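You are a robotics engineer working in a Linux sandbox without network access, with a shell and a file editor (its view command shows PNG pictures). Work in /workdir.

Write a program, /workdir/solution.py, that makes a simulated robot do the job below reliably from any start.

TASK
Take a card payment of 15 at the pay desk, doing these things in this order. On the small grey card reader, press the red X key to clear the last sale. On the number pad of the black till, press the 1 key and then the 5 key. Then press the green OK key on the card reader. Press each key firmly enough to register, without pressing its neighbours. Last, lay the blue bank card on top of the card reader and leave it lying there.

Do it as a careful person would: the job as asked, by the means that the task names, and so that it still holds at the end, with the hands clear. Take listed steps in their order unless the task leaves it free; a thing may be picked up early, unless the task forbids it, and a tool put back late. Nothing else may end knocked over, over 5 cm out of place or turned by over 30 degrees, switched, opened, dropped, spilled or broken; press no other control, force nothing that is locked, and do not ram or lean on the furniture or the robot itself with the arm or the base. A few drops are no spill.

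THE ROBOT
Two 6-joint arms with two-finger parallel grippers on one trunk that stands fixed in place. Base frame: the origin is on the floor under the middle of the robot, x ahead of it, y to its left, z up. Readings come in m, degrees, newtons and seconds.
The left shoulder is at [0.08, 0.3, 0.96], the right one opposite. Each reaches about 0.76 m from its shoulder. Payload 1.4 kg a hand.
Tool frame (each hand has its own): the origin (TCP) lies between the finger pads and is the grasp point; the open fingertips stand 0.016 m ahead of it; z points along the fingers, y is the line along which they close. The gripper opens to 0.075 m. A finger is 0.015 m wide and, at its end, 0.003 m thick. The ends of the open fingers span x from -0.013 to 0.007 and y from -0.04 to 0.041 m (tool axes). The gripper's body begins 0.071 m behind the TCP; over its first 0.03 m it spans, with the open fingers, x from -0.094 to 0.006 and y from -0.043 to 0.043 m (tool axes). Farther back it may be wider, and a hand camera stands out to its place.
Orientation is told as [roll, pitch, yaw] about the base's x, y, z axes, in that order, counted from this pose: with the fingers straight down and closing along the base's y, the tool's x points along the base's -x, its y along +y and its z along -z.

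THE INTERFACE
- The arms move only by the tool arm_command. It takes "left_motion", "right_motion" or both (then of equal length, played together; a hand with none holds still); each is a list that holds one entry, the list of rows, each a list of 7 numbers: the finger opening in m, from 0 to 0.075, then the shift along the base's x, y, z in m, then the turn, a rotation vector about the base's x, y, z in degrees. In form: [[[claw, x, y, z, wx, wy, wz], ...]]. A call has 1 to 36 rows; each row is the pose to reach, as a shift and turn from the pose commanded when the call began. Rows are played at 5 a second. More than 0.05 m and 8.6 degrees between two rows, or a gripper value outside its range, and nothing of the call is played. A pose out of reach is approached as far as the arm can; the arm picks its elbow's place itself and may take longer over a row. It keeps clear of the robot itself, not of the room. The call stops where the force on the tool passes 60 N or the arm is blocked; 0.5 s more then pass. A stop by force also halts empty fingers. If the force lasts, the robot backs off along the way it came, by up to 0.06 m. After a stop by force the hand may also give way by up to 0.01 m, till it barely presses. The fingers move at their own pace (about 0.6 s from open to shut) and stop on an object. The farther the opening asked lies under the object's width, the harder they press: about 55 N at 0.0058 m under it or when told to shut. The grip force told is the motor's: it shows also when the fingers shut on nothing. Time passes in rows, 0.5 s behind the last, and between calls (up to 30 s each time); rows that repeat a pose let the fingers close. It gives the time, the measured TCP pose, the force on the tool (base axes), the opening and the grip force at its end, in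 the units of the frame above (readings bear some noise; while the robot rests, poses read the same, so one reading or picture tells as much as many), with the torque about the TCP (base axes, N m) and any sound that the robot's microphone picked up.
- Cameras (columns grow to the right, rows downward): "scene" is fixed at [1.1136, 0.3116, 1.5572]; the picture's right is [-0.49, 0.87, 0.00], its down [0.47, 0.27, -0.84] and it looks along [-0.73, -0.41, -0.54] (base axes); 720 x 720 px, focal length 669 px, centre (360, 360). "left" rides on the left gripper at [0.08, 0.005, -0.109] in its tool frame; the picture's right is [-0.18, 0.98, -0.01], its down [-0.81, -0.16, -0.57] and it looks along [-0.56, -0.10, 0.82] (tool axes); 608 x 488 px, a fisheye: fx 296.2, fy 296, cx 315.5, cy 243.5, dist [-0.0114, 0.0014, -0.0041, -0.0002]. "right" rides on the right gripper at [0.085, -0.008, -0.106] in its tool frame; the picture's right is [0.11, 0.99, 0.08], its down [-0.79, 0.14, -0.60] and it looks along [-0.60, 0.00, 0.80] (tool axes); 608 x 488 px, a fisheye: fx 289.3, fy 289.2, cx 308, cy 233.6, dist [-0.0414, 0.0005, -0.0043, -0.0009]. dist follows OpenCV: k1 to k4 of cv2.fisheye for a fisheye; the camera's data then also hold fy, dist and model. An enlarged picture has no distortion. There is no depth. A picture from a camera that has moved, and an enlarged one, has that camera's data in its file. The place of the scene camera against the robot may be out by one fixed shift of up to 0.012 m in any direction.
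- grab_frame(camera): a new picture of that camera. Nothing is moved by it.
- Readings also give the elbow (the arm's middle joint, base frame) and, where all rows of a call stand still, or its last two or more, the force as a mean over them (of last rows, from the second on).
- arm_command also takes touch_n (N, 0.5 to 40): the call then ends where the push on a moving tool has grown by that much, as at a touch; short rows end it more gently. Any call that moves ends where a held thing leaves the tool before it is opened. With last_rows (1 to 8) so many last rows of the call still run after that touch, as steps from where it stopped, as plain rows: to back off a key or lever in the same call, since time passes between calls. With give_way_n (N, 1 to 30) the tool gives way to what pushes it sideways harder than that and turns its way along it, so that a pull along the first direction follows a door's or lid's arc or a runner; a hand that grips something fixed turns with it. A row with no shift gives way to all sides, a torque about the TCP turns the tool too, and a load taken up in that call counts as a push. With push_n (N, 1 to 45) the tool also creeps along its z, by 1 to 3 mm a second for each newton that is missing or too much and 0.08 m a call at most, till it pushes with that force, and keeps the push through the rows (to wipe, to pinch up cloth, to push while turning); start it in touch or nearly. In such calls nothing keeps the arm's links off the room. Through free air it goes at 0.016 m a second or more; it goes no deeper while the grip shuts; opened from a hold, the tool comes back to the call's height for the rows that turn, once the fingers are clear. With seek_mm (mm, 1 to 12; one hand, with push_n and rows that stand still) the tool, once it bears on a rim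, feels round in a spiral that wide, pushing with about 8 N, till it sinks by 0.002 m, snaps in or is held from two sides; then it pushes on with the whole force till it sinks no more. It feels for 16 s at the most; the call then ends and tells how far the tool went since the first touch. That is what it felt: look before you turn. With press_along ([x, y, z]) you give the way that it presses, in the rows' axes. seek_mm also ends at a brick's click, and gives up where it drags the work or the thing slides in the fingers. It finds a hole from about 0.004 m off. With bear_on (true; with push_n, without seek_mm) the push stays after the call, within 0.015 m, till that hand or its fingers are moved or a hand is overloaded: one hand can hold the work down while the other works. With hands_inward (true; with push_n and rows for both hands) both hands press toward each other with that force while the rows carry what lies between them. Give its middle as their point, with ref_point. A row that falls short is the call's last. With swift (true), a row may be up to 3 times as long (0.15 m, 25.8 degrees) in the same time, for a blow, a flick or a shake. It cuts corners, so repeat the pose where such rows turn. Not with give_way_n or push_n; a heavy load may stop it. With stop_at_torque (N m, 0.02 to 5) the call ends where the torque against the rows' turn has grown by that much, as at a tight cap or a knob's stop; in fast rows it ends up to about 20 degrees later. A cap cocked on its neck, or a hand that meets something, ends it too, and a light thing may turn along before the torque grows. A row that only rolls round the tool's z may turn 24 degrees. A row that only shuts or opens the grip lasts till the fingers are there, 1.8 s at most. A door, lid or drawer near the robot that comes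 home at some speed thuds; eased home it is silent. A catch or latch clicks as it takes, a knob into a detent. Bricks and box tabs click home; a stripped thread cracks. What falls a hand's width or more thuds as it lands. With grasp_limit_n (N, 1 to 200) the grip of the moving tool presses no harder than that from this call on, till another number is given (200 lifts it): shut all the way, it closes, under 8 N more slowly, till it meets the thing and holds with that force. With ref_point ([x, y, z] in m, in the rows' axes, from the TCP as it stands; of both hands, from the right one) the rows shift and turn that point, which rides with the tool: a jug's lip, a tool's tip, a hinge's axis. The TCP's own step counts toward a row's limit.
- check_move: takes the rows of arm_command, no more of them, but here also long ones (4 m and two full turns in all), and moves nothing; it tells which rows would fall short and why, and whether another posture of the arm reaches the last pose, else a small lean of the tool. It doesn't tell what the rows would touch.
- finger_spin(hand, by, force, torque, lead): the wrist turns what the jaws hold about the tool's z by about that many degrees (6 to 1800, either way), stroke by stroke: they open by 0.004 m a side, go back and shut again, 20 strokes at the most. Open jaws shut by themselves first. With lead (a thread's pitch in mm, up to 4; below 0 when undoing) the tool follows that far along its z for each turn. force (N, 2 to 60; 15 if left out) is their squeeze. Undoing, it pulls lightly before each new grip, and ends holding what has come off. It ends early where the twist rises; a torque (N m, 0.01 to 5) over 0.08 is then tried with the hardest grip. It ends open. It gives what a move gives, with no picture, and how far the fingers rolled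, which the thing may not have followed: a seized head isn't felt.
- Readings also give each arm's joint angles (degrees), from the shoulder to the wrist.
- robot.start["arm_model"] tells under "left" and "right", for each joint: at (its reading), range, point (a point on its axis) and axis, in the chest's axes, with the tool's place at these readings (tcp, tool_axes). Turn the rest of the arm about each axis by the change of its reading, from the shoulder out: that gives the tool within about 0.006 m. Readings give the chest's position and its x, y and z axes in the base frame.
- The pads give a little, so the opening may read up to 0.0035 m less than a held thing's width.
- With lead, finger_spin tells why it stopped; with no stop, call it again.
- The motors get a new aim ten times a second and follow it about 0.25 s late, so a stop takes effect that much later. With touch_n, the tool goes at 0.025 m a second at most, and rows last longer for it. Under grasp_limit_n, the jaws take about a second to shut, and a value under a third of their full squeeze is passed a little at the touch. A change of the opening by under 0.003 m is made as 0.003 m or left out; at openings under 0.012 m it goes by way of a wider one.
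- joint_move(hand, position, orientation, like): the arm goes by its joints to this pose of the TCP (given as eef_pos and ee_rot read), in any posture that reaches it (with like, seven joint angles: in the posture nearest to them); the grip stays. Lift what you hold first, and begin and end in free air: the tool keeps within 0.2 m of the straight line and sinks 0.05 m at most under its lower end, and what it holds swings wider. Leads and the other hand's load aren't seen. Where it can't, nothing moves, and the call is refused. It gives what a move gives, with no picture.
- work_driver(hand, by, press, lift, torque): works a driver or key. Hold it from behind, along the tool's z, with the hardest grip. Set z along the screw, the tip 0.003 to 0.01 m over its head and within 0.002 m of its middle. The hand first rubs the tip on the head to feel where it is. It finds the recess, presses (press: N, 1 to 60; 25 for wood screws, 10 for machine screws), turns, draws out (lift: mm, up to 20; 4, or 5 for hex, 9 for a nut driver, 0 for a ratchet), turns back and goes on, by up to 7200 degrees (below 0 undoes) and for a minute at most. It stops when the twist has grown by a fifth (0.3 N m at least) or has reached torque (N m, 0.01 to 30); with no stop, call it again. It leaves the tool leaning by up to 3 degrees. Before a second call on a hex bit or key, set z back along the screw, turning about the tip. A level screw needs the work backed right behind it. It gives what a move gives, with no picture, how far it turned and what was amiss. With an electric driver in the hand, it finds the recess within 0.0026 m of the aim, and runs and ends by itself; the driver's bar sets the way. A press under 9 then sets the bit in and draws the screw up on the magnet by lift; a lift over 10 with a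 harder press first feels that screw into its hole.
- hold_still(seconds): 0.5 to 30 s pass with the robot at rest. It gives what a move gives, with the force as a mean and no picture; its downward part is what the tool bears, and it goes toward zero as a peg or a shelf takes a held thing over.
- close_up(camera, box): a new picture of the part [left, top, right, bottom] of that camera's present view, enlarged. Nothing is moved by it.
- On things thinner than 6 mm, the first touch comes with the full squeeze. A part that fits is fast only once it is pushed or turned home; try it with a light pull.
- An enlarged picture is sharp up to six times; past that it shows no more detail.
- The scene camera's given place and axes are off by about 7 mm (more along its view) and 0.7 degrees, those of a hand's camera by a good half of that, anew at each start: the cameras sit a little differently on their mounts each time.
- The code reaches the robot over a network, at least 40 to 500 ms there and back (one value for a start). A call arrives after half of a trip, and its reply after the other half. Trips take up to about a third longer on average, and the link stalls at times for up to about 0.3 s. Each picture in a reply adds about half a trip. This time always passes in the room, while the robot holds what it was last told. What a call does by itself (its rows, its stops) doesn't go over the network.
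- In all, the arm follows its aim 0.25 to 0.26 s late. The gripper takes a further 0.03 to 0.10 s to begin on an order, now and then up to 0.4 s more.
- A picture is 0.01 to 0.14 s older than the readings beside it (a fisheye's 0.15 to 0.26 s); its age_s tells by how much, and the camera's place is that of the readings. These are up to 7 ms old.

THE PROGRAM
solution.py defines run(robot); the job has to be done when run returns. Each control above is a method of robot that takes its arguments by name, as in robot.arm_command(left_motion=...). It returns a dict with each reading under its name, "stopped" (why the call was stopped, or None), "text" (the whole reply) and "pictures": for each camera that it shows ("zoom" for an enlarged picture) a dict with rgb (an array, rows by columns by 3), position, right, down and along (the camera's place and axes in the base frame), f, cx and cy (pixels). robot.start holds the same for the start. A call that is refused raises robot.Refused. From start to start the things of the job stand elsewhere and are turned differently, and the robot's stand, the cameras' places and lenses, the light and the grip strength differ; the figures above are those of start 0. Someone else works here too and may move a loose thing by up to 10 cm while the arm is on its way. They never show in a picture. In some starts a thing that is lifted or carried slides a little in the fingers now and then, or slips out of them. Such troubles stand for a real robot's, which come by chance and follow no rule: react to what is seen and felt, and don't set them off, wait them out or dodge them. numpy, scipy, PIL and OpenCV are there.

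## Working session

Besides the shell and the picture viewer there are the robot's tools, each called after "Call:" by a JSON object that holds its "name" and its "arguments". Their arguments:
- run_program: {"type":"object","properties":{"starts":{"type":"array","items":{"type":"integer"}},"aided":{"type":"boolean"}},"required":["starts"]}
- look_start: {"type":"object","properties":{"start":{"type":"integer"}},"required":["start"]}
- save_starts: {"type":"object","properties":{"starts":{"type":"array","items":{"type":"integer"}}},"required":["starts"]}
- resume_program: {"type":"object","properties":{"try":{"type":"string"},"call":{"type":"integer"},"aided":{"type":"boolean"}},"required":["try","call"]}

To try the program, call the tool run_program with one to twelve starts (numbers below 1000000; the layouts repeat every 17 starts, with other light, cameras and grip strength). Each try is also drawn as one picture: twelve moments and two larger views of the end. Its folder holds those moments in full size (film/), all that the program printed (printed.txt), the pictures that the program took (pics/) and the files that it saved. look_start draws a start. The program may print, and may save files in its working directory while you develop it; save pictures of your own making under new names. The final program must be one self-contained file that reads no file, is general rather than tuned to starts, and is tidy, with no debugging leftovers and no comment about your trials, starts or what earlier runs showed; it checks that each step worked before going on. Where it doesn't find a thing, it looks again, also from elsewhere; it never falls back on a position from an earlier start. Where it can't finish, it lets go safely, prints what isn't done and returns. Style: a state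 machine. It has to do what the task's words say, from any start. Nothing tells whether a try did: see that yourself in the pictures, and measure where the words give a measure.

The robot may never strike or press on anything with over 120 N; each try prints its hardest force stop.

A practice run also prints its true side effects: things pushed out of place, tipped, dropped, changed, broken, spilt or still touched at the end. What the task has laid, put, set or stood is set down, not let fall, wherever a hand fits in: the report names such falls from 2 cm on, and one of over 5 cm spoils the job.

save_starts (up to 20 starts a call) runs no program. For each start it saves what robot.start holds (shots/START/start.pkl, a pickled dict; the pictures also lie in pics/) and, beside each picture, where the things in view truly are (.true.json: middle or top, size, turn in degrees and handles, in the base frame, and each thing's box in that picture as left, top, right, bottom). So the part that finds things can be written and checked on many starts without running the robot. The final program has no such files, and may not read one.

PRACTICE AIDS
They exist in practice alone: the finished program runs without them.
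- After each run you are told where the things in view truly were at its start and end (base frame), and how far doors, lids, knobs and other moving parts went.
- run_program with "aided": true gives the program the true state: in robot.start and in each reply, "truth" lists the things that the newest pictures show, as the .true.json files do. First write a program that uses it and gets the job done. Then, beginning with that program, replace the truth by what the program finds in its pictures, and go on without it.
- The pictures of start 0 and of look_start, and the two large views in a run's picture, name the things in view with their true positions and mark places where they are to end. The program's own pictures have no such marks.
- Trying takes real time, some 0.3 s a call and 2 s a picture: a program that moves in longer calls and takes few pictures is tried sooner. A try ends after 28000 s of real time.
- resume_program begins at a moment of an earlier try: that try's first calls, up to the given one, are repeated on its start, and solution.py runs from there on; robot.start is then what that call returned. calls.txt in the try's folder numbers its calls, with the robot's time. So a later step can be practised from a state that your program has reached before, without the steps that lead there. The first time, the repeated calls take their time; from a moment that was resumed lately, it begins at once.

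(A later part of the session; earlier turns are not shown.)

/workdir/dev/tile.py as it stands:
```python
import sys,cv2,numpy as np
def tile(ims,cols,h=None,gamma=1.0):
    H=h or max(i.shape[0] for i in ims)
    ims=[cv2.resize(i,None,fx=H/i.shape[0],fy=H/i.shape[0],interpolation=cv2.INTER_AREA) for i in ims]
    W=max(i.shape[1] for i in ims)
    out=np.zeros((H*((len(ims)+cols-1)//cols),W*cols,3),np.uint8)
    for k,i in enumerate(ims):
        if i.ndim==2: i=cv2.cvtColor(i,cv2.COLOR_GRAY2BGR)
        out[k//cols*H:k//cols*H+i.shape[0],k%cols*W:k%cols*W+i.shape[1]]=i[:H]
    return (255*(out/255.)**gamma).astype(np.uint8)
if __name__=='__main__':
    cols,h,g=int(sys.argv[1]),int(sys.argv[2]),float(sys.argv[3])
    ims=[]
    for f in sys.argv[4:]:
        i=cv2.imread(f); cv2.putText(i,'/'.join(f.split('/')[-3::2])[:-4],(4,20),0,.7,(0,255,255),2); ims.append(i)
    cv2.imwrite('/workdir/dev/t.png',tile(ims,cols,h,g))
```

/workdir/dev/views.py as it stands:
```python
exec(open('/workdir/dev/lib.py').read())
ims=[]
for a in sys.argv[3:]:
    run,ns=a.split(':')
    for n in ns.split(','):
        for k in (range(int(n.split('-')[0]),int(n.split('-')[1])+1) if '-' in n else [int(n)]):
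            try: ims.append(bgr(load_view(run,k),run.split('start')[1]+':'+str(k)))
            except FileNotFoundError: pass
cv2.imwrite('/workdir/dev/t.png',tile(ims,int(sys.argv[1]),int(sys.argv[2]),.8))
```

```bash
cd /workdir && sed -n 1090,1626p solution.py
```

```text
    for R in attitudes(hand, (start + end) / 2, range(40, 81, 5), range(-60, 61, 20), (-30, -15, 0, 15, 30)):
        if 0.15 < -R[2, 0] < 0.75:
            first, last = (Pose(point - FINGER_FACE * R[:, 0], R) for point in (start, end))
            yield ((R[2, 0] + 0.3) / 0.25) ** 2 + (R[2, 1] / 0.2) ** 2, [first, last, first.shifted(0.03 * UP)]


def upper_side(R):
    """The direction in which the upper finger opens."""
    return R[:, 1] * np.sign(R[2, 1])


def grasp_options(card, roll, step):
    """Poses with the card's overhanging end (toward its -x) between the fingers, and short of that."""
    for dip in range(20, 39, step):
        R = card.R @ attitude(0, dip, roll)
        middle = card([GRIP_DEPTH / 2 - CARD_HALF[0], 0, -0.0015])
        pose = Pose(middle + GRIP_DEPTH / 2 * (R[:, 2] @ card.R[:, 0]) * R[:, 2], R)
        yield ((dip - 20) / 4.5) ** 2, [pose, pose.shifted(0.025 * UP - 0.03 * R[:, 2])]


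def lowering_poses(card, dip, roll, way_out):
    """Poses that set the held card down in a place, its far end first.

    The lower finger then lets the near end down, steeply enough not to drag it, backs out and sinks away."""
    R, steep = (card.R @ attitude(0, angle, roll) for angle in (dip, max(dip, 26)))
    hold = Pose(card([CARD_HALF[0], 0, 0.003]) - HELD_LENGTH * R[:, 2], R)
    low = Pose(card([CARD_HALF[0] - HELD_LENGTH, 0, 0.005]) + GRIP_OPENING / 2 * upper_side(steep), steep)
    away = [low.shifted(-card.R @ [way_out + back, 0, down]) for back, down in ((0, 0), (0.005, 0.01), (0.022, 0.01))]
    return [hold, low, *away]


def lay_options(reader, roll):
    """Poses for laying the card across the reader's middle, below the hump at its upper end."""
    for side, skew, dip in product((1, -1), range(-45, 46, 5), (14, 18, 22, 26, 32)):
        cos, sin = np.cos(np.radians(skew)), abs(np.sin(np.radians(skew)))
        up_slope = min(0.031 - CARD_HALF[1] * cos - CARD_HALF[0] * sin, 0.0)
        card = reader @ DECK @ upright([0, up_slope, 0], skew + 180 * (side < 0))
        way_out = (READER_HALF[0] + 0.004 + FINGER_FACE * sin) / cos + CARD_HALF[0] - HELD_LENGTH
        yield (skew / 18) ** 2 + ((dip - 14) / 8) ** 2, lowering_poses(card, dip, roll, way_out)


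def carry_options(hand, hold, reader):
    """Poses like hold, but with the card clear above the reader and the reader's keys in view."""
    ahead = unit(hold.R[:, 2] * [1, 1, 0])
    for swing, dip, roll in product((-20, 0, 20), (0, 10, 20, 30), range(-60, 61, 20)):
        R = rot("z", swing) @ from_rotvec(dip * np.cross(UP, ahead)) @ hold.R @ rot("z", roll)
        least = max(reader.p[2] + 0.075 - (hold.p + HELD_CARD @ R.T)[:, 2].min(), 0.025)
        for lift, back in product((least, least + 0.03), (0, 0.03)):
            pose = Pose(hold.p + lift * UP - back * ahead, R)
            detour = (norm(to_rotvec(R @ hold.R.T)) / 35) ** 2 + lift / 0.06
            yield detour + poor_view(hand, pose, READER, reader), [pose]


# ---------------------------------------------------------------- sliding the card
# Points of the counter's top are complex numbers here, in the edge's frame; turns are in radians.

EDGE_MARGIN = 0.014     # how far the card's middle stays on the counter while its end overhangs
SAFE_MARGIN = 0.03      # and how far until the last, short push
FRICTION_ARM = 0.037    # mean lever of the friction under the card
MAP_STEP = 0.004


def rim_pushes():
    """Straight pushes on the card's rim that don't slip, in its frame: points, ways, the card's shifts and turns."""
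    pushes = []
    for inward, along, slant, length in product((1, 1j, -1, -1j), (-0.7, -0.35, 0, 0.35, 0.7),
                                                np.radians([-24, -12, 0, 12, 24]), (0.015, 0.03, 0.055)):
        rim = inward * (1j * along - 1)
        point, way = complex(*CARD_HALF * [rim.real, rim.imag]), length * inward * np.exp(1j * slant)
        turn = steepest = 0.0
        for step in [way / 8] * 8:
            step *= np.exp(-1j * turn)
            spin = (point.conjugate() * step).imag / (FRICTION_ARM ** 2 + abs(point) ** 2)
            steepest = max(steepest, abs(np.angle((step - 1j * spin * point) / inward, deg=True)))
            turn += spin
        if steepest < 21:
            pushes.append((point, way, way + point * (1 - np.exp(1j * turn)), turn))
    return map(np.array, zip(*pushes))


def grasp_costs(desk, hand, middle):
    """A function that tells how awkward it is to take the card at a place along the edge, with a yaw."""
    def cost(place, yaw):
        options = grasps(desk.top @ upright([EDGE_MARGIN, place, 0], yaw))
        return 0.5 * min(desk.cheapest(hand, options, GRIP_OPENING)[0], 80) + (yaw / 14) ** 2

    places, yaws = middle + np.arange(-0.3, 0.31, 0.03), np.arange(-24, 25, 12)
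    grasps = desk.grasps(hand, step=6)
    costs = [[cost(place, yaw) for yaw in yaws] for place in places]
    return RegularGridInterpolator((places, yaws), costs, bounds_error=False, fill_value=np.inf)


def next_push(desk, hand):
    """The first push of a series that brings the card to the edge: its point, its way and the card's pose after it."""
    def room(distances, at):
        at = (at - complex(*grid[0, 0, :2])) / MAP_STEP
        return ndimage.map_coordinates(distances, [at.imag, at.real], order=0, mode="nearest")

    def on_top(at):
        return desk.top([at.real, at.imag, 0])

    start = desk.top.inverse() @ desk.places[CARD]
    grid = plane_grid((-0.06, 0.6, start.p[1] - 0.4, start.p[1] + 0.4), MAP_STEP)
    to_devices = desk.device_distance(desk.top(grid) + 0.005 * UP)
    to_things = np.minimum(to_devices, KDTree(desk.clutter[:, :2]).query(desk.top(grid)[..., :2])[0])
    shoulder = complex(*desk.top.local(ARM_BASE[hand.side])[:2])
    outline = np.array([complex(*CARD_HALF * corner) for corner in product((-1, -0.33, 0.33, 1), (-1, 0, 1))])
    points, ways, shifts, turns = rim_pushes()
    taking = grasp_costs(desk, hand, start.p[1])

    here, facing = complex(*start.p[:2]), np.exp(1j * np.radians(start.yaw))
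    at, axis, cost, first = np.array([[here]]), np.array([[facing]]), 0.0, np.arange(len(ways))
    best = (np.inf, 0, 1)
    for depth in range(12):
        way, shift = axis * ways, axis * shifts
        finger = at + axis * points - 0.01 * way / abs(way)
        away = np.cos(np.angle(way / (finger - shoulder)))      # fingertips that are pushed away from the arm jam
        cost = cost + 1 + (turns / 0.6) ** 2 + shortfall(-away, 0, 0.15) + shortfall(finger.real, 0.016, 0.003) \
            + shortfall(room(to_devices, finger), 0.04, 0.008) + shortfall(room(to_things, finger), 0.016, 0.004)
        first = np.broadcast_to(first, cost.shape)
        for last in (True, False):
            share = (at.real - EDGE_MARGIN) / np.maximum(-shift.real, 1e-6) if last else np.ones(cost.shape)
            ends, axes = at + share * shift, axis * np.exp(1j * share * turns)
            if last:
                fits = (share > 0) & (share < 1.2) & (share * abs(way) < 0.035)
            else:
                fits = (ends.real > np.minimum(at.real, SAFE_MARGIN)) & (cost < best[0] - 1)
            ends, axes = ends[fits], axes[fits]
            gaps = room(to_things, ends[:, None] + axes[:, None] * outline).min(1)
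            total = cost[fits] + shortfall(gaps, 0.02, 0.014) + shortfall(gaps, 0.008, 0.003)
            if last and fits.any():
                total += taking((ends.imag, wrap(np.angle(axes, deg=True), 180)))
                pick = total.argmin()
                best = min(best, (total[pick], first[fits][pick], 1 if depth else share[fits][pick]))
        order = np.argsort(total + ends.real / 0.05 + 1.5 * abs(axes.imag))
        cells = np.round([ends.real / 0.012, ends.imag / 0.016, np.angle(axes ** 2) / 0.35]).T @ [1e6, 1e3, 1]
        keep = order[np.sort(np.unique(cells[order], return_index=True)[1])[:500], None]
        at, axis, cost, first = ends[keep], axes[keep], total[keep], first[fits][keep]
    cost, push, share = best
    if cost == np.inf:
        raise Failure("there is no way to slide the card to the edge")
    point, way, shift = here + facing * points[push], share * facing * ways[push], share * facing * shifts[push]
    after = upright(on_top(here + shift), desk.places[CARD].yaw + np.degrees(share * turns[push]))
    return on_top(point), on_top(point + way) - on_top(point), after


# ---------------------------------------------------------------- the job

class State(Enum):
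    PREPARE = "readying the hands"
    SURVEY = "finding the things on the desk"
    CLEAR_SALE = "pressing X on the card reader"
    ENTER_ONE = "pressing 1 on the till"
    ENTER_FIVE = "pressing 5 on the till"
    CONFIRM = "pressing OK on the card reader"
    FIND_CARD = "finding the bank card"
    SLIDE_CARD = "sliding the card to the counter's edge"
    TAKE_CARD = "picking up the card"
    LAY_CARD = "laying the card on the card reader"
    CHECK_CARD = "checking that the card lies on the card reader"
    DONE = "done"


KEY_STEPS = {State.CLEAR_SALE: (READER, "X", State.ENTER_ONE), State.ENTER_ONE: (TILL, "1", State.ENTER_FIVE),
             State.ENTER_FIVE: (TILL, "5", State.CONFIRM), State.CONFIRM: (READER, "OK", State.FIND_CARD)}
AFTER_FAILURE = {State.SLIDE_CARD: State.FIND_CARD, State.TAKE_CARD: State.FIND_CARD,
                 State.LAY_CARD: State.CHECK_CARD, State.CHECK_CARD: State.FIND_CARD}
MOST_FAILURES = 6       # in any one state
MOST_STEPS = 90


class Payment:
    """The state machine. Each state's method does one step, checks it and returns the next state."""

    def __init__(self, robot):
        self.robot = robot
        self.left, self.right = Hand(robot, "left"), Hand(robot, "right")
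        self.desk = Desk()
        self.state = State.PREPARE
        self.empty_grip = np.inf    # the left grip force with nothing between the fingers
        self.way_back = None        # poses that put the held card back where it was taken

    def run(self):
        steps = {State.PREPARE: self.prepare, State.SURVEY: self.survey, State.FIND_CARD: self.find_card,
                 State.SLIDE_CARD: self.slide_card, State.TAKE_CARD: self.take_card, State.LAY_CARD: self.lay_card,
                 State.CHECK_CARD: self.check_card, **dict.fromkeys(KEY_STEPS, self.press_key)}
        failures = Counter()
        for _ in range(MOST_STEPS):
            if self.state is State.DONE or failures[self.state] >= MOST_FAILURES:
                break
            try:
                self.state = steps[self.state]()
            except (Failure, self.robot.Refused) as problem:
                print(f"Trouble while {self.state.value}: {problem}")
                failures[self.state] += 1
                self.state = State.LAY_CARD if self.holds_card() else AFTER_FAILURE.get(self.state, self.state)
        self.finish()

    # ---- moving

    def travel(self, hand, goal):
        hand.follow(self.desk.route(hand, goal), 0.1 if len(hand.load) else 0.15)

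    def visit(self, hand, options):
        """Go to the best of some poses. Tells whether one could be reached."""
        _, poses = self.desk.cheapest(hand, options, hand.claw)
        if poses:
            self.travel(self.use(hand), poses[0])
        return bool(poses)

    def park(self, hand):
        outward = np.sign(ARM_BASE[hand.side][1])
        rest = Pose(np.array([0.26, 0.42 * outward, self.desk.height + 0.17]), attitude(30 * outward, 70, 0))
        if norm(hand.tip.p - rest.p) > 0.03:
            self.travel(hand, rest)

    def use(self, hand):
        """This hand, once the other one is out of its way."""
        self.park(self.right if hand is self.left else self.left)
        return hand

    def hand_for(self, thing):
        return self.right if thing is TILL else self.left

    # ---- looking

    def calibrate(self, hand):
        """Find how a hand's camera sits from its fingertips, seen against the counter's light front."""
        views, y = [], ARM_BASE[hand.side][1]
        hand.claw, hand.camera_shift = 0.06, np.zeros(3)
        for x, inward in ((0.17, 0), (0.17, 0.3), (0.17, -0.3), (0.2, -0.15), (0.2, 0.15)):
            tip = np.array([x, y * (1 - inward), 0.98])
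            self.travel(hand, Pose(tip, attitude(heading(tip - ARM_BASE[hand.side]) / 2, 86, 0)))
            views.append(hand.look(hand.tip.p, 0.065))
            shift, clarity = camera_shift(views)
            if clarity > 0.55:
                break
        if clarity < 0.25:
            raise Failure(f"the {hand.side} camera does not show its fingertips clearly")
        hand.claw, hand.camera_shift = 0.0, shift

    def spot(self, thing, view):
        """Note roughly where a picture shows a thing. Tells whether it does."""
        expected = self.desk.places.get(thing)
        if thing is CARD:
            pose = find_card(view, self.desk.top, expected)
        else:
            pose = find_keypad(view, thing, self.desk.height, expected)
        if pose is not None:
            self.desk.places[thing] = pose
        return pose is not None

    def measure(self, hand, thing):
        """Note exactly where a thing is, from a close look with this hand's camera. Tells whether it showed."""
        def spotted(margin):
            return self.spot(thing, hand.look(places[thing](thing.outline), margin))

        places = self.desk.places
        pose = places[thing] if spotted(0.025) or (spotted(0.12) and spotted(0.025)) else None
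        if pose is not None and thing is not CARD:
            pose = refine_keypad(hand.look(pose(thing.number_block), thing.pitch), thing, pose)
        if pose is not None and pose.R[2, 2] > 0.985 and abs(pose.p[2] - self.desk.height) < 0.035:
            pose = hand.learn(pose)
            if pose.R[2, 2] > 0.998:
                pose = pose.turned(rot("z", pose.yaw) @ pose.R.T, pose(thing.outline.mean(0)))
                self.desk.height = pose.p[2]
        elif thing is not CARD:
            pose = None
        places[thing] = pose or places[thing]
        return pose is not None

    def scene_views(self):
        """The scene camera's picture, then enlarged parts of it."""
        whole = View(self.robot.grab_frame(camera="scene")["pictures"]["scene"])
        yield whole
        for y in (0.2, -0.25, 0.5):
            middle = np.array([0.55, y, self.desk.height])
            if whole.sees(middle):
                yield View(self.robot.close_up(camera="scene", box=whole.box_round(middle, 0.28))["pictures"]["zoom"])

    def search_views(self, thing):
        """Pictures from ever more places, for as long as a thing is not found."""
        hand, desk = self.hand_for(thing), self.desk
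        yield from self.scene_views()
        if thing in desk.places and self.visit(hand, lookout_options(hand, desk.places[thing](thing.outline.mean(0)))):
            yield hand.look()
        if thing is TILL:
            points = [(0.64, y, desk.height + 0.21) for y in (-0.28, -0.1, -0.45)]
        else:
            for y in (0.25, 0.5, 0.0):
                if self.visit(hand, overlook_options(desk.top, y)):
                    yield hand.look()
            points = [(x, y, desk.height + 0.07) for x in (0.6, 0.42) for y in (0.15, 0.35, 0.0)]
        for point in np.array(points):
            if self.visit(hand, lookout_options(hand, point)):
                yield hand.look()
                yield hand.look(point - 0.06 * UP, 0.15)
        if not len(hand.load):
            self.park(hand)
        yield from self.scene_views()

    def locate(self, thing):
        if not any(self.spot(thing, view) for view in self.search_views(thing)):
            raise Failure(f"the {thing.name} is nowhere to be seen")

    def track(self, hand, thing):
        """Look at a thing again, which has to show about where it was."""
        places = self.desk.places
        before = places[thing]
        if not self.measure(hand, thing):
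            if norm(places[thing].p - before.p) < 0.03:
                self.desk.shunned.append(hand.tip)
            if places[thing] is before:
                self.locate(thing)
            raise Failure(f"the {thing.name} did not show clearly where it was expected")
        self.confirm_place(thing, before)

    def confirm_place(self, thing, before):
        places = self.desk.places
        if thing is CARD and abs(wrap(places[thing].yaw - before.yaw)) > 90:
            places[thing] = places[thing] @ upright([0, 0, 0], 180)
        if norm(places[thing].p - before.p) > 0.04 or abs(wrap(places[thing].yaw - before.yaw)) > 12:
            raise Failure(f"the {thing.name} is not where it was seen before")

    def measure_edge(self, hand):
        """Take the counter's edge from a close look beside the card. Tells whether it showed."""
        top = self.desk.top
        guess = top @ upright([0, top.local(self.desk.places[CARD].p)[1], 0], 0)
        edge = find_edge(hand.look(guess([[0, -0.08, 0], [0, 0.08, 0]])), guess, 0.025, 0.1, 4)
        self.desk.edge = edge or self.desk.edge
        return edge is not None

    # ---- the keys

    def prepare(self):
        for hand in (self.left, self.right):
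            if hand.tip.p[2] < 0.97:
                hand.move(Pose(np.r_[hand.tip.p[:2], 1.0], hand.tip.R), 0.12)
        for hand in (self.right, self.left):
            self.calibrate(hand)
            self.park(hand)
        return State.SURVEY

    def survey(self):
        for thing in (TILL, READER):
            self.locate(thing)
        return State.CLEAR_SALE

    def aim(self, hand, device, label, R):
        """Close in on a key until two looks agree on its place. Returns the pose that touches it and its normal."""
        last = None
        for height in (0.02, 0.008, 0.008, 0.008):
            self.track(hand, device)
            pad = self.desk.places[device] @ device.pad
            normal = pad.R[:, 2]
            contact = touching(pad(device.key(label)), R, normal)
            hand.settle(contact.shifted(height * normal))
            if last and all(norm(np.cross(pose.p - contact.p, normal)) < 0.2 * device.key_size
                            for pose in (last, hand.tip)):
                return contact, normal
            last = contact
        self.desk.shunned.append(contact)
        hand.move(contact.shifted(0.04 * normal))
        raise Failure("the fingertips do not come to rest over the key")

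    def press_key(self):
        device, label, next_state = KEY_STEPS[self.state]
        hand = self.use(self.hand_for(device))
        contact, above = self.desk.choose(hand, press_options(hand, device, self.desk.places[device], label))
        self.travel(hand, above)
        for force in (6, 10, 16):
            if hand.push(*self.aim(hand, device, label, contact.R), force):
                return next_state
        self.desk.shunned.append(contact)
        raise Failure("the key did not click")

    # ---- the card

    def holds_card(self):
        """Whether the card is still between the fingers, which then squeeze harder than when empty."""
        hand = self.left
        if hand.claw > 0 or hand.reading("grip_force") < 1.07 * self.empty_grip:
            hand.load = hand.load[:0]
        return len(hand.load) > 0

    def find_card(self):
        """Find the card, the counter's edge near it, and what lies in between."""
        hand, desk = self.left, self.desk
        hand.claw = 0.0
        self.locate(CARD)
        if box_distance(desk.places[READER].local(desk.places[CARD].p), READER_HALF) < -0.01:
            return State.CHECK_CARD
        self.travel(self.use(hand), *desk.choose(hand, overlook_options(desk.top, desk.places[CARD].p[1])))
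        view = hand.look()
        self.spot(CARD, view)
        self.empty_grip = hand.reading("grip_force")
        desk.edge = find_edge(view, upright([0.35, view.tip.p[1], desk.height], 0), 0.13, 0.25, 14)
        if desk.edge is None:
            desk.shunned.append(hand.tip)
            raise Failure("the counter's edge does not show")
        points = find_clutter(view, desk.edge)
        sight_lines = points + np.linspace(0, 0.2, 6)[:, None, None] * (view.camera.p - points)
        desk.clutter = points[(desk.device_distance(sight_lines).min(0) > 0.015)
                              & (box_distance(desk.places[CARD].local(points), CARD_HALF) > 0.005)]
        return State.SLIDE_CARD

    def can_take_card(self):
        """Whether the card's end stands out far enough over the edge, at a place where the hand can take it."""
        desk = self.desk
        card = desk.top.inverse() @ desk.places[CARD]
        card = upright(card.p, wrap(card.yaw, 180))
        desk.places[CARD] = desk.top @ card
        fingertips = card([[GRIP_DEPTH - CARD_HALF[0], y, 0] for y in (-FINGER_FACE, FINGER_FACE)])
        return (fingertips[:, 0].max() < -0.008 and abs(card.yaw) < 32
                and desk.cheapest(self.left, desk.grasps(self.left)(desk.places[CARD]), GRIP_OPENING)[0] < 25)

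    def slide_card(self):
        """Look where the card has got to; unless it can be taken there, give its rim one more push."""
        hand, desk = self.left, self.desk
        expected = desk.places[CARD]
        self.travel(hand, *desk.choose(hand, hover_options(hand, expected)))
        if not self.measure(hand, CARD):
            desk.shunned.append(hand.tip)
            raise Failure("the card did not show clearly where it was expected")
        if norm(desk.places[CARD].p - expected.p) > 0.04:
            raise Failure("the card is not where it was expected")
        inside = desk.top.local(desk.places[CARD].p)[0]
        if inside < 0.09 and not self.measure_edge(hand) and inside < 0.055:
            desk.shunned.append(hand.tip)
            raise Failure("the counter's edge does not show beside the card")
        if self.can_take_card():
            return State.TAKE_CARD
        point, way, after = next_push(desk, hand)
        point = point - 0.003 * UP - 0.001 * unit(way)
        first, last, above = desk.choose(hand, stroke_options(hand, point - 0.009 * unit(way), point + way))
        self.travel(hand, above)
        hand.stroke(first, last)
        desk.places[CARD] = after
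        return State.SLIDE_CARD

    def take_card(self):
        """Raise the card's overhanging end with the lower finger, then shut the fingers on its faces."""
        hand, desk = self.left, self.desk
        card = desk.places[CARD]
        grasp, ready = desk.choose(hand, desk.grasps(hand)(card), GRIP_OPENING)
        hand.claw = GRIP_OPENING
        self.travel(hand, ready)
        if self.measure(hand, CARD):        # from this low, glare may hide it
            self.confirm_place(CARD, card)
            grasp, card = desk.places[CARD] @ card.inverse() @ grasp, desk.places[CARD]
        upper, across = upper_side(grasp.R), desk.top.R[:, 0]
        self.way_back = lowering_poses(card.shifted(0.01 * across), 34, 90 * np.sign(grasp.R[2, 1]), 0.005)
        before = grasp.shifted(0.004 * UP - 0.026 * grasp.R[:, 2])
        hand.move(before)
        if norm(hand.tip.p - before.p) > 0.012:
            desk.shunned.append(grasp)
            raise Failure("the fingers do not get to the card's end")
        hand.settle(grasp, 0.03)
        under = grasp.shifted(GRIP_OPENING / 2 * upper)
        over_edge = under.shifted(0.01 * UP + 0.003 * across)
        raised = over_edge.shifted((-0.045 * grasp.R[2, 2] / upper[2] - GRIP_OPENING / 2) * upper)
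        hand.follow(hand.line(grasp, under) + hand.line(under, over_edge) + hand.line(over_edge, raised), 0.02)
        hand.follow([hand.joints] * 5, 0.02, claw=0.012)
        hand.load = HELD_CARD
        hand.grip(0.0)
        if not self.holds_card():
            raise Failure("the fingers hold nothing")
        hand.move(raised.shifted(0.03 * UP + 0.025 * across), 0.05)
        if not self.holds_card():
            raise Failure("the card has slipped out of the fingers")
        return State.LAY_CARD

    def set_down(self, hold, low, out, sunk, clear):
        """Rest the held card's far end, let its near end down with the lower finger, and draw back."""
        hand = self.left
        down, back = hand.line(hold, low), hand.line(low, out) + hand.line(out, sunk) + hand.line(sunk, clear)
        hand.move(hold.shifted(0.02 * UP))
        hand.settle(hold, 0.03)
        if not self.holds_card():
            raise Failure("the card has slipped out of the fingers")
        with suppress(Failure):
            hand.grip(0.012)
        hand.load = hand.load[:0]
        hand.follow(down, 0.025, claw=GRIP_OPENING)
        hand.follow(back, 0.03)
        hand.lift(0.06)

    def lay_card(self):
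        hand, desk = self.left, self.desk
        roll = 90 * np.sign(self.way_back[0].R[2, 1])

        def options():
            """Laying it with the same face up or, at a cost, with the other one."""
            return [(cost + extra, poses) for sign, extra in ((1, 0), (-1, 15))
                    for cost, poses in lay_options(desk.places[READER], sign * roll)]

        hold, *_ = desk.choose(hand, options(), GRIP_OPENING)
        self.travel(hand, *desk.choose(hand, carry_options(hand, hold, desk.places[READER])))
        self.track(hand, READER)
        alike = [(cost, poses) for cost, poses in options() if norm(to_rotvec(poses[0].R @ hold.R.T)) < 30]
        poses = desk.choose(hand, alike, GRIP_OPENING)
        desk.shunned.append(poses[0])
        self.set_down(*poses)
        return State.CHECK_CARD

    def check_card(self):
        hand, desk = self.left, self.desk
        hand.claw = 0.0
        for _ in range(2):
            deck = desk.places[READER] @ DECK
            self.travel(hand, *desk.choose(hand, lookout_options(hand, deck.p, deck.R[:, 2])))
            view = hand.look(deck.p, 0.11)
            self.spot(READER, view)
            if find_card_on_reader(view, desk.places[READER]):
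                return State.DONE
            desk.shunned.append(hand.tip)
        raise Failure("the card does not show on the card reader")

    def finish(self):
        """Leave the hands empty and clear, and tell how far the job got."""
        try:
            if self.holds_card():
                self.travel(self.left, self.way_back[0].shifted(0.03 * (UP + self.desk.top.R[:, 0])))
                self.set_down(*self.way_back)
            for hand in (self.left, self.right):
                self.park(hand)
        except (Failure, self.robot.Refused) as problem:
            print(f"The hands stay where they are: {problem}")
        if self.state is State.DONE:
            print("The payment is taken and the card lies on the card reader.")
        else:
            states = list(State)
            print("Not done: " + "; ".join(state.value for state in states[states.index(self.state):-1]))


def run(robot):
    Payment(robot).run()
```

```bash
cd /workdir && python3 dev/views.py 4 400 034_start5109:121,122,131,134 034_start5112:138,139,149,152 034_start5109:193,194,203 034_start5112:252,253,261 ; head -30 dev/lib.py
```

```text
import glob,pickle,json,sys,time
sys.path.insert(0,'/workdir/dev')
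DEBUG={}
for _f in sorted(glob.glob('/workdir/src/[1-9]*.py')): exec(compile(open(_f).read(),_f,'exec'))
from tile import tile
np.set_printoptions(precision=1,suppress=True,linewidth=190)
def true_start(i):
    T={};others=[]
    for c in ['scene','left','right']:
        for o in json.load(open(f'/workdir/shots/{i}/pics/000_{c}.true.json'))['things']:
            T[o['name']]=o
            if 'size' in o and o['centre'][2]>.85 and o['name'] not in('bank card','card reader'): others.append(o)
    T['others']=others
    return T
def true_reader(T): r=T['card reader'];return upright(np.array(r['centre'])-[0,0,.0265],r['yaw'])
def true_card(T): r=T['bank card'];return upright(r['centre'],r['yaw'])
def true_till(T):
    a=np.array(T['till one key']['handles'][0]);m=TILL.pad([TILL.key('1'),TILL.key('CASH')])
    if 'till cash key' in T: yaw=heading(np.array(T['till cash key']['handles'][0])-a)-heading(m[1]-m[0])
    else: yaw=heading(T['till one key']['axis'])-90
    b=upright([0,0,0],yaw);return b.shifted(a-b(m[0]))
def hand_view(s,shift=np.zeros(3)):
    v=View(s['pic']);v.tip=Pose(s['p']+s['R'][:,2]*.016,s['R']);v.opening=s['w'];v.camera=v.camera.shifted(s['R']@shift);return v
def load_view(run,n):
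    d=pickle.load(open(f'/workdir/runs/{run}/v{n:03d}.pkl','rb'));v=View.__new__(View);v.__dict__=d
    v.rgb=v.rgb.astype(np.float32);v.camera=Pose(*v.camera);v.tip=v.tip and Pose(*v.tip);return v
def bgr(v,txt=''):
    im=v.rgb[...,::-1].astype(np.uint8).copy();cv2.putText(im,str(txt),(4,30),0,1,(0,255,255),2);return im
def dots(im,v,P,c=(0,255,0),r=2):
    for p in v.project(P).reshape(-1,2): cv2.circle(im,tuple(np.round(p).astype(int)),r,c,-1)Traceback (most recent call last):
  File "/workdir/dev/views.py", line 9, in <module>
    cv2.imwrite('/workdir/dev/t.png',tile(ims,int(sys.argv[1]),int(sys.argv[2]),.8))
                                     ~~~~^^^^^^^^^^^^^^^^^^^^^^^^^^^^^^^^^^^^^^^^^^
  File "/workdir/dev/tile.py", line 5, in tile
    W=max(i.shape[1] for i in ims)
ValueError: max() iterable argument is empty
```

```bash
cd /workdir && cat > dev/pics.py <<'E'
import sys,glob,cv2
sys.path.insert(0,'/workdir/dev')
from tile import tile
ims=[]
for a in sys.argv[3:]:
    run,ns=a.split(':')
    for n in ns.split(','):
        for f in sorted(glob.glob(f'/workdir/runs/{run}/pics/{int(n):03d}_*.png')):
            im=cv2.imread(f);cv2.putText(im,run.split('start')[1]+':'+n,(4,30),0,1,(0,255,255),2);ims.append(im)
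cv2.imwrite('/workdir/dev/t.png',tile(ims,int(sys.argv[1]),int(sys.argv[2]),.8))
E
python3 dev/pics.py 4 400 034_start5109:111,121,131,134 034_start5112:129,138,149,152 034_start5109:193,203 034_start5112:252,261; sed -n 745,1030p solution.py
```

```text
FRICTION_LAG = np.array([0.2, 0.7, 0.55, 0.45, 0.3, 0.3])       # degrees, until the true lag is learnt
OFFSET_DOUBT = np.array([0.4, 1.5, 1.5, 2.5, 2.5, 2.5])          # degrees
COUNTER_HEIGHT = 0.9                                            # a counter's usual height, refined by sight


class Hand:
    """One arm with its gripper and camera."""

    def __init__(self, robot, side):
        self.robot, self.side = robot, side
        self.readings = robot.start
        self.claw = min(self.opening, 0.075)
        self.command = inverse(side, self.read_tip)
        self.cut_short = False      # whether the robot has since ended a move elsewhere than commanded
        self.lag = np.array([-FRICTION_LAG, FRICTION_LAG])
        self.offsets = np.zeros(6)
        self.sightings = []
        self.clicks = 0
        self.load = np.zeros((0, 3))        # outermost points of what it carries, in its tip frame
        self.camera_shift = np.zeros(3)
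        self.lens = View(robot.start["pictures"][side])
        self.lens.camera = self.read_tip.inverse() @ self.lens.camera

    def reading(self, name):
        return np.array(self.readings[f"{self.side}_{name}"], float)

    @property
    def opening(self):
        return float(self.reading("grip_width"))

    @property
    def read_tip(self):
        R = Rotation.from_euler("xyz", self.reading("ee_rot"), degrees=True).as_matrix() @ POINTING_DOWN
        return Pose(self.reading("eef_pos") + TIP_AHEAD * R[:, 2], R)

    @property
    def joints(self):
        return inverse(self.side, self.read_tip) + self.offsets

    @property
    def tip(self):
        return forward(self.side, self.joints)

    def look(self, at=None, margin=0.02):
        """The camera's whole view, or an enlarged one of some points."""
        if at is None:
            view = View(self.robot.grab_frame(camera=self.side)["pictures"][self.side])
        else:
            box = self.lens.box_round(self.tip.local(at), margin)
            view = View(self.robot.close_up(camera=self.side, box=box)["pictures"]["zoom"])
        view.tip, view.opening = self.tip, self.opening
        view.camera = view.tip @ (self.read_tip.inverse() @ view.camera).shifted(self.camera_shift)
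        return view

    def learn(self, thing):
        """Learn the joints' reading errors from a thing seen upright on the counter. Returns its better pose."""
        def residuals(x):
            seen = [forward(self.side, joints + x[:6]) @ local for joints, local in self.sightings]
            misses = np.array([[*np.degrees(pose.R[:2, 2]) / 0.7, (pose.p[2] - x[6]) / 0.0025] for pose in seen])
            misses /= (1 + (norm(misses)[:, None] / 3) ** 2) ** 0.3
            return np.r_[misses.ravel(), x[:6] / OFFSET_DOUBT, (x[6] - COUNTER_HEIGHT) / 0.01]

        self.sightings.append((self.joints - self.offsets, self.tip.inverse() @ thing))
        self.offsets = least_squares(residuals, np.r_[self.offsets, COUNTER_HEIGHT],
                                     x_scale=[1] * 6 + [0.005], max_nfev=6).x[:6]
        return self.tip @ self.sightings[-1][1]

    def play(self, commands, claws):
        """Play rows of joint commands and openings."""
        tcp = [0, 0, -TIP_AHEAD]
        for first in range(0, len(commands), 36):
            part = commands[first:first + 36]
            start, *poses = [forward(self.side, joints) for joints in (self.command, *part)]
            rows = [np.r_[claw, pose(tcp) - start(tcp), to_rotvec(pose.R @ start.R.T)].tolist()
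                    for pose, claw in zip(poses, claws[first:])]
            self.readings = self.robot.arm_command(**{f"{self.side}_motion": [rows]})
            self.command, self.claw = part[-1], rows[-1][0]
            self.clicks += self.readings["text"].count("click")
            self.cut_short |= bool(self.readings["stopped"]) or "out of reach" in self.readings["text"]
            if self.readings["stopped"]:
                self.command = inverse(self.side, self.read_tip) + self.lag.mean(0)
                raise Failure(f"the {self.side} arm was stopped: {self.readings['stopped']}")

    def steps(self, start, end, speed):
        """Rows from one set of joint angles to the next, at a speed of the fingertips in m/s."""
        change = np.abs(end - start)
        a, b, c = (forward(self.side, joints) for joints in (start, (start + end) / 2, end))
        way = 2 * max(norm(b.p - a.p), norm(c.p - b.p))
        turn = change[0] + abs((end - start)[1:4].sum()) + change[4] + change[5]
        count = max(way / (0.2 * speed), turn / min(70 * speed, 8.0), change.max() / 8.0, 1)
        return list(np.linspace(start, end, int(np.ceil(count)) + 1)[1:])

    def lead(self, change):
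        """How far the commands have to lead the joints on this move to make up for their friction."""
        share = np.clip(0.5 + change / 0.6, 0, 1)
        return (1 - share) * self.lag[0] + share * self.lag[1]

    def follow(self, path, speed, forces=(0, 0, 0), claw=None):
        """Go through joint angles, the fingertips pressing with a force at each, the claw easing to an opening."""
        forces = np.broadcast_to(forces, (len(path), 3))
        commands, last = [self.command], self.joints
        for joints, force in zip(path, forces):
            push = np.degrees(jacobian(self.side, joints) @ force / STIFFNESS)
            change, last = joints - last, joints
            commands += self.steps(commands[-1], joints - self.offsets + self.lead(change) + push, speed)
        claws = list(np.linspace(self.claw, self.claw if claw is None else claw, len(commands)))
        self.play(commands[1:] + commands[-1:], claws[1:] + claws[-1:])
        if forces[-1].any():
            return
        if self.cut_short:
            self.command, self.cut_short = self.joints - self.offsets + self.lead(change), False
        else:
            lag = np.clip(self.command + self.offsets - self.joints, -3 * FRICTION_LAG, 3 * FRICTION_LAG)
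            self.lag += 0.25 * np.array([change < -0.25, change > 0.25]) * (lag - self.lag)

    def line(self, start, goal):
        """Joint angles along the straight line between two poses."""
        turn = to_rotvec(goal.R @ start.R.T)
        count = int(np.ceil(max(norm(goal.p - start.p) / 0.015, norm(turn) / 6, 1)))
        path = [inverse(self.side, Pose(start.p + share * (goal.p - start.p), from_rotvec(share * turn) @ start.R))
                for share in np.arange(1, count + 1) / count]
        if not reachable(path[-1] - self.offsets, -3):
            raise Failure(f"the {self.side} arm cannot reach the place")
        return path

    def move(self, goal, speed=0.06, claw=None):
        self.follow(self.line(self.tip, goal), speed, claw=claw)

    def lift(self, height):
        """Raise the fingertips straight up, leaving the wrist as it is."""
        path = [self.joints]
        for _ in range(4):
            turns = np.linalg.lstsq(jacobian(self.side, path[-1])[:3].T, height / 4 * UP, rcond=0.05)[0]
            path.append(np.clip(path[-1] + np.r_[np.degrees(turns), 0, 0, 0],
                                JOINT_LOW + self.offsets - 2, JOINT_HIGH + self.offsets + 2))
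        self.follow(path[1:], 0.08)

    def settle(self, goal, speed=0.04):
        """Move to a pose, and correct until the readings agree with it."""
        for _ in range(3):
            self.move(goal, speed)
            if norm((self.tip.p - goal.p) / [0.0018, 0.0018, 0.0035]) < 1:
                break

    def push(self, contact, normal, force):
        """Press on a key and come off it again. Tells whether it clicked."""
        def at(*heights):
            return [inverse(self.side, contact.shifted(height * normal)) for height in heights]

        clicks = self.clicks
        with suppress(Failure):
            self.follow(at(0.002, -0.002, -0.003), 0.06, np.outer([0, 0, -force], normal))
        with suppress(Failure):
            self.follow(at(-0.002, 0.012, 0.03), 0.08)
        return self.clicks > clicks

    def stroke(self, first, last):
        """Set the fingertips down, draw them along with a light pressure until they have arrived, and lift them."""
        force, free, along = -1.7 * UP, np.zeros(3), unit(last.p - first.p)
        self.move(first.shifted(0.01 * UP))
        path = self.line(first, last)
        self.follow([inverse(self.side, first)] * 3 + path, 0.03, [free] + [force] * (len(path) + 2))
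        for _ in range(7):
            missing = (last.p - self.tip.p) * [1, 1, 0]
            if missing @ along < 0.002:
                break
            further = inverse(self.side, last.shifted(min(0.5, 0.004 / norm(missing)) * missing)) - path[-1]
            self.play([self.command + further] * 2, [self.claw] * 2)
        lift = self.line(self.tip, self.tip.shifted(0.03 * UP - 0.006 * along))
        self.follow([self.joints] * 2 + lift, 0.06, [force] + [free] * (len(lift) + 1))

    def grip(self, claw):
        self.play([self.command] * 3, [claw] * 3)


# ---------------------------------------------------------------- the desk, and plans for the hands

COUNTER_SOLIDS = [(0, 0.8, -1.5, 1.5, 0, 0), (-0.3, 0, -1.5, 1.5, -0.03, -0.03)]    # top, and open drawers
GRIP_DEPTH = 0.014      # how far the fingertips reach over the card's end
GRIP_OPENING = 0.032
HELD_LENGTH = 0.076     # how far the held card stands out beyond the fingertips
HELD_CARD = np.array([[x, 0, HELD_LENGTH] for x in (-CARD_HALF[1], CARD_HALF[1])])


def solid_distance(points, pose, solids):
    x, y, z = np.moveaxis(pose.local(points), -1, 0)
    distances = []
    for x0, x1, y0, y1, h0, h1 in solids:
        beyond = np.stack([np.maximum(x0 - x, x - x1), np.maximum(y0 - y, y - y1),
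                           z - np.interp(y, (y0, y1), (h0, h1))], -1)
        distances.append(norm(np.maximum(beyond, 0)) + np.minimum(beyond.max(-1), 0))
    return np.min(distances, 0)


def shortfall(value, wanted, scale):
    return (np.maximum(wanted - value, 0) / scale) ** 2


class Desk:
    """What is known of the pay desk, and the planning that needs it."""

    def __init__(self):
        self.height = COUNTER_HEIGHT
        self.edge = None
        self.places = {}
        self.clutter = np.zeros((0, 3))
        self.shunned = []       # hand poses that are better not used a second time

    @property
    def top(self):
        """The edge's frame at the counter's height; until the edge is seen, as near as it could be."""
        if self.edge is None:
            return upright([0.2, 0, self.height], 0)
        return upright([*self.edge.p[:2], self.height], self.edge.yaw)

    def device_distance(self, points):
        return np.min([solid_distance(points, self.places[device], device.solids)
                       if device in self.places else np.ones(np.shape(points)[:-1]) for device in (READER, TILL)], 0)

    def clearance(self, hand, joints, opening, ahead=()):
        """The gap between the desk's things and the arm, what its shut fingers carry, and any points ahead."""
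        middles, radii = arm_spheres(hand.side, joints, opening)
        ahead = np.reshape([*ahead, *(hand.load if opening == 0 else ())], (-1, 3))
        middles = np.vstack([middles, forward(hand.side, joints)(ahead)])
        gaps = np.minimum(solid_distance(middles, self.top, COUNTER_SOLIDS), self.device_distance(middles))
        return (gaps - np.r_[radii, np.zeros(len(ahead))]).min()

    def strain(self, hand, pose, opening):
        """How awkward a pose is: near the arm's limits or near the desk's things."""
        joints = inverse(hand.side, pose)
        read = joints - hand.offsets
        if not reachable(read, 1):
            return np.inf
        gap = self.clearance(hand, joints, opening)
        if gap < 0.004 or body_gap(hand.side, read) < 0:
            return np.inf
        return (shortfall(gap, 0.03, 0.012) + shortfall(read[2], 58, 14) + (joints[4] / 60) ** 2
                + shortfall(np.minimum(read - JOINT_LOW, JOINT_HIGH - read), 6, 4).sum())

    def cheapest(self, hand, options, opening=0.0):
        """Of options (cost, poses of the hand), the cheapest once their strain is added."""
        best = (np.inf, None)
        for cost, poses in sorted(options, key=lambda option: option[0]):
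            if cost >= best[0]:
                break
            if reachable(inverse(hand.side, poses[0]) - hand.offsets):
                cost += max(self.strain(hand, pose, opening) for pose in poses)
                cost += sum(5 * np.exp(-(norm(to_rotvec(poses[0].R @ bad.R.T)) / 35) ** 2
                                       - (norm(poses[0].p - bad.p) / 0.1) ** 2) for bad in self.shunned)
                best = min(best, (cost, poses), key=lambda option: option[0])
        return best

    def choose(self, hand, options, opening=0.0):
        _, poses = self.cheapest(hand, options, opening)
        if poses is None:
            raise Failure(f"the {hand.side} arm finds no posture for it")
        return poses

    def route(self, hand, goal):
        """Joint angles that lead to a pose, raised as far as it takes to pass over the desk's things."""
        def gap(joints):
            return self.clearance(hand, joints, hand.claw, [np.zeros(3)])

        start, end = hand.joints, inverse(hand.side, goal)
        wanted = min(gap(start), gap(end), 0.04) - 0.004
        best = (-np.inf, None)
        for lift in (0, 4, 8, 14, 22):
            raised = [np.maximum(joints - [0, 0.3 * lift, lift, 0, 0, 0], JOINT_LOW + 1) for joints in (start, end)]
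            path = raised + [end] if lift else [end]
            least = min(gap(joints) for a, b in zip([start] + path, path) for joints in np.linspace(a, b, 12))
            best = max(best, (least, path), key=lambda option: option[0])
            if least >= wanted:
                break
        if best[0] < min(wanted, 0.005):
            raise Failure(f"the {hand.side} arm finds no free way")
        return best[1]

    def grasps(self, hand, step=2):
        """A function that gives the options for taking the card, each with the cost of laying it afterwards."""
        laying = {roll: min(self.cheapest(hand, lay_options(self.places[READER], roll), GRIP_OPENING)[0], 30)
                  for roll in (-90, 90)}
        return lambda card: [(cost + laying[roll] - min(laying.values()), poses)
                             for roll in laying for cost, poses in grasp_options(card, roll, step)]


def attitudes(hand, point, dips, rolls=range(-120, 121, 15), swings=range(-45, 46, 15)):
```

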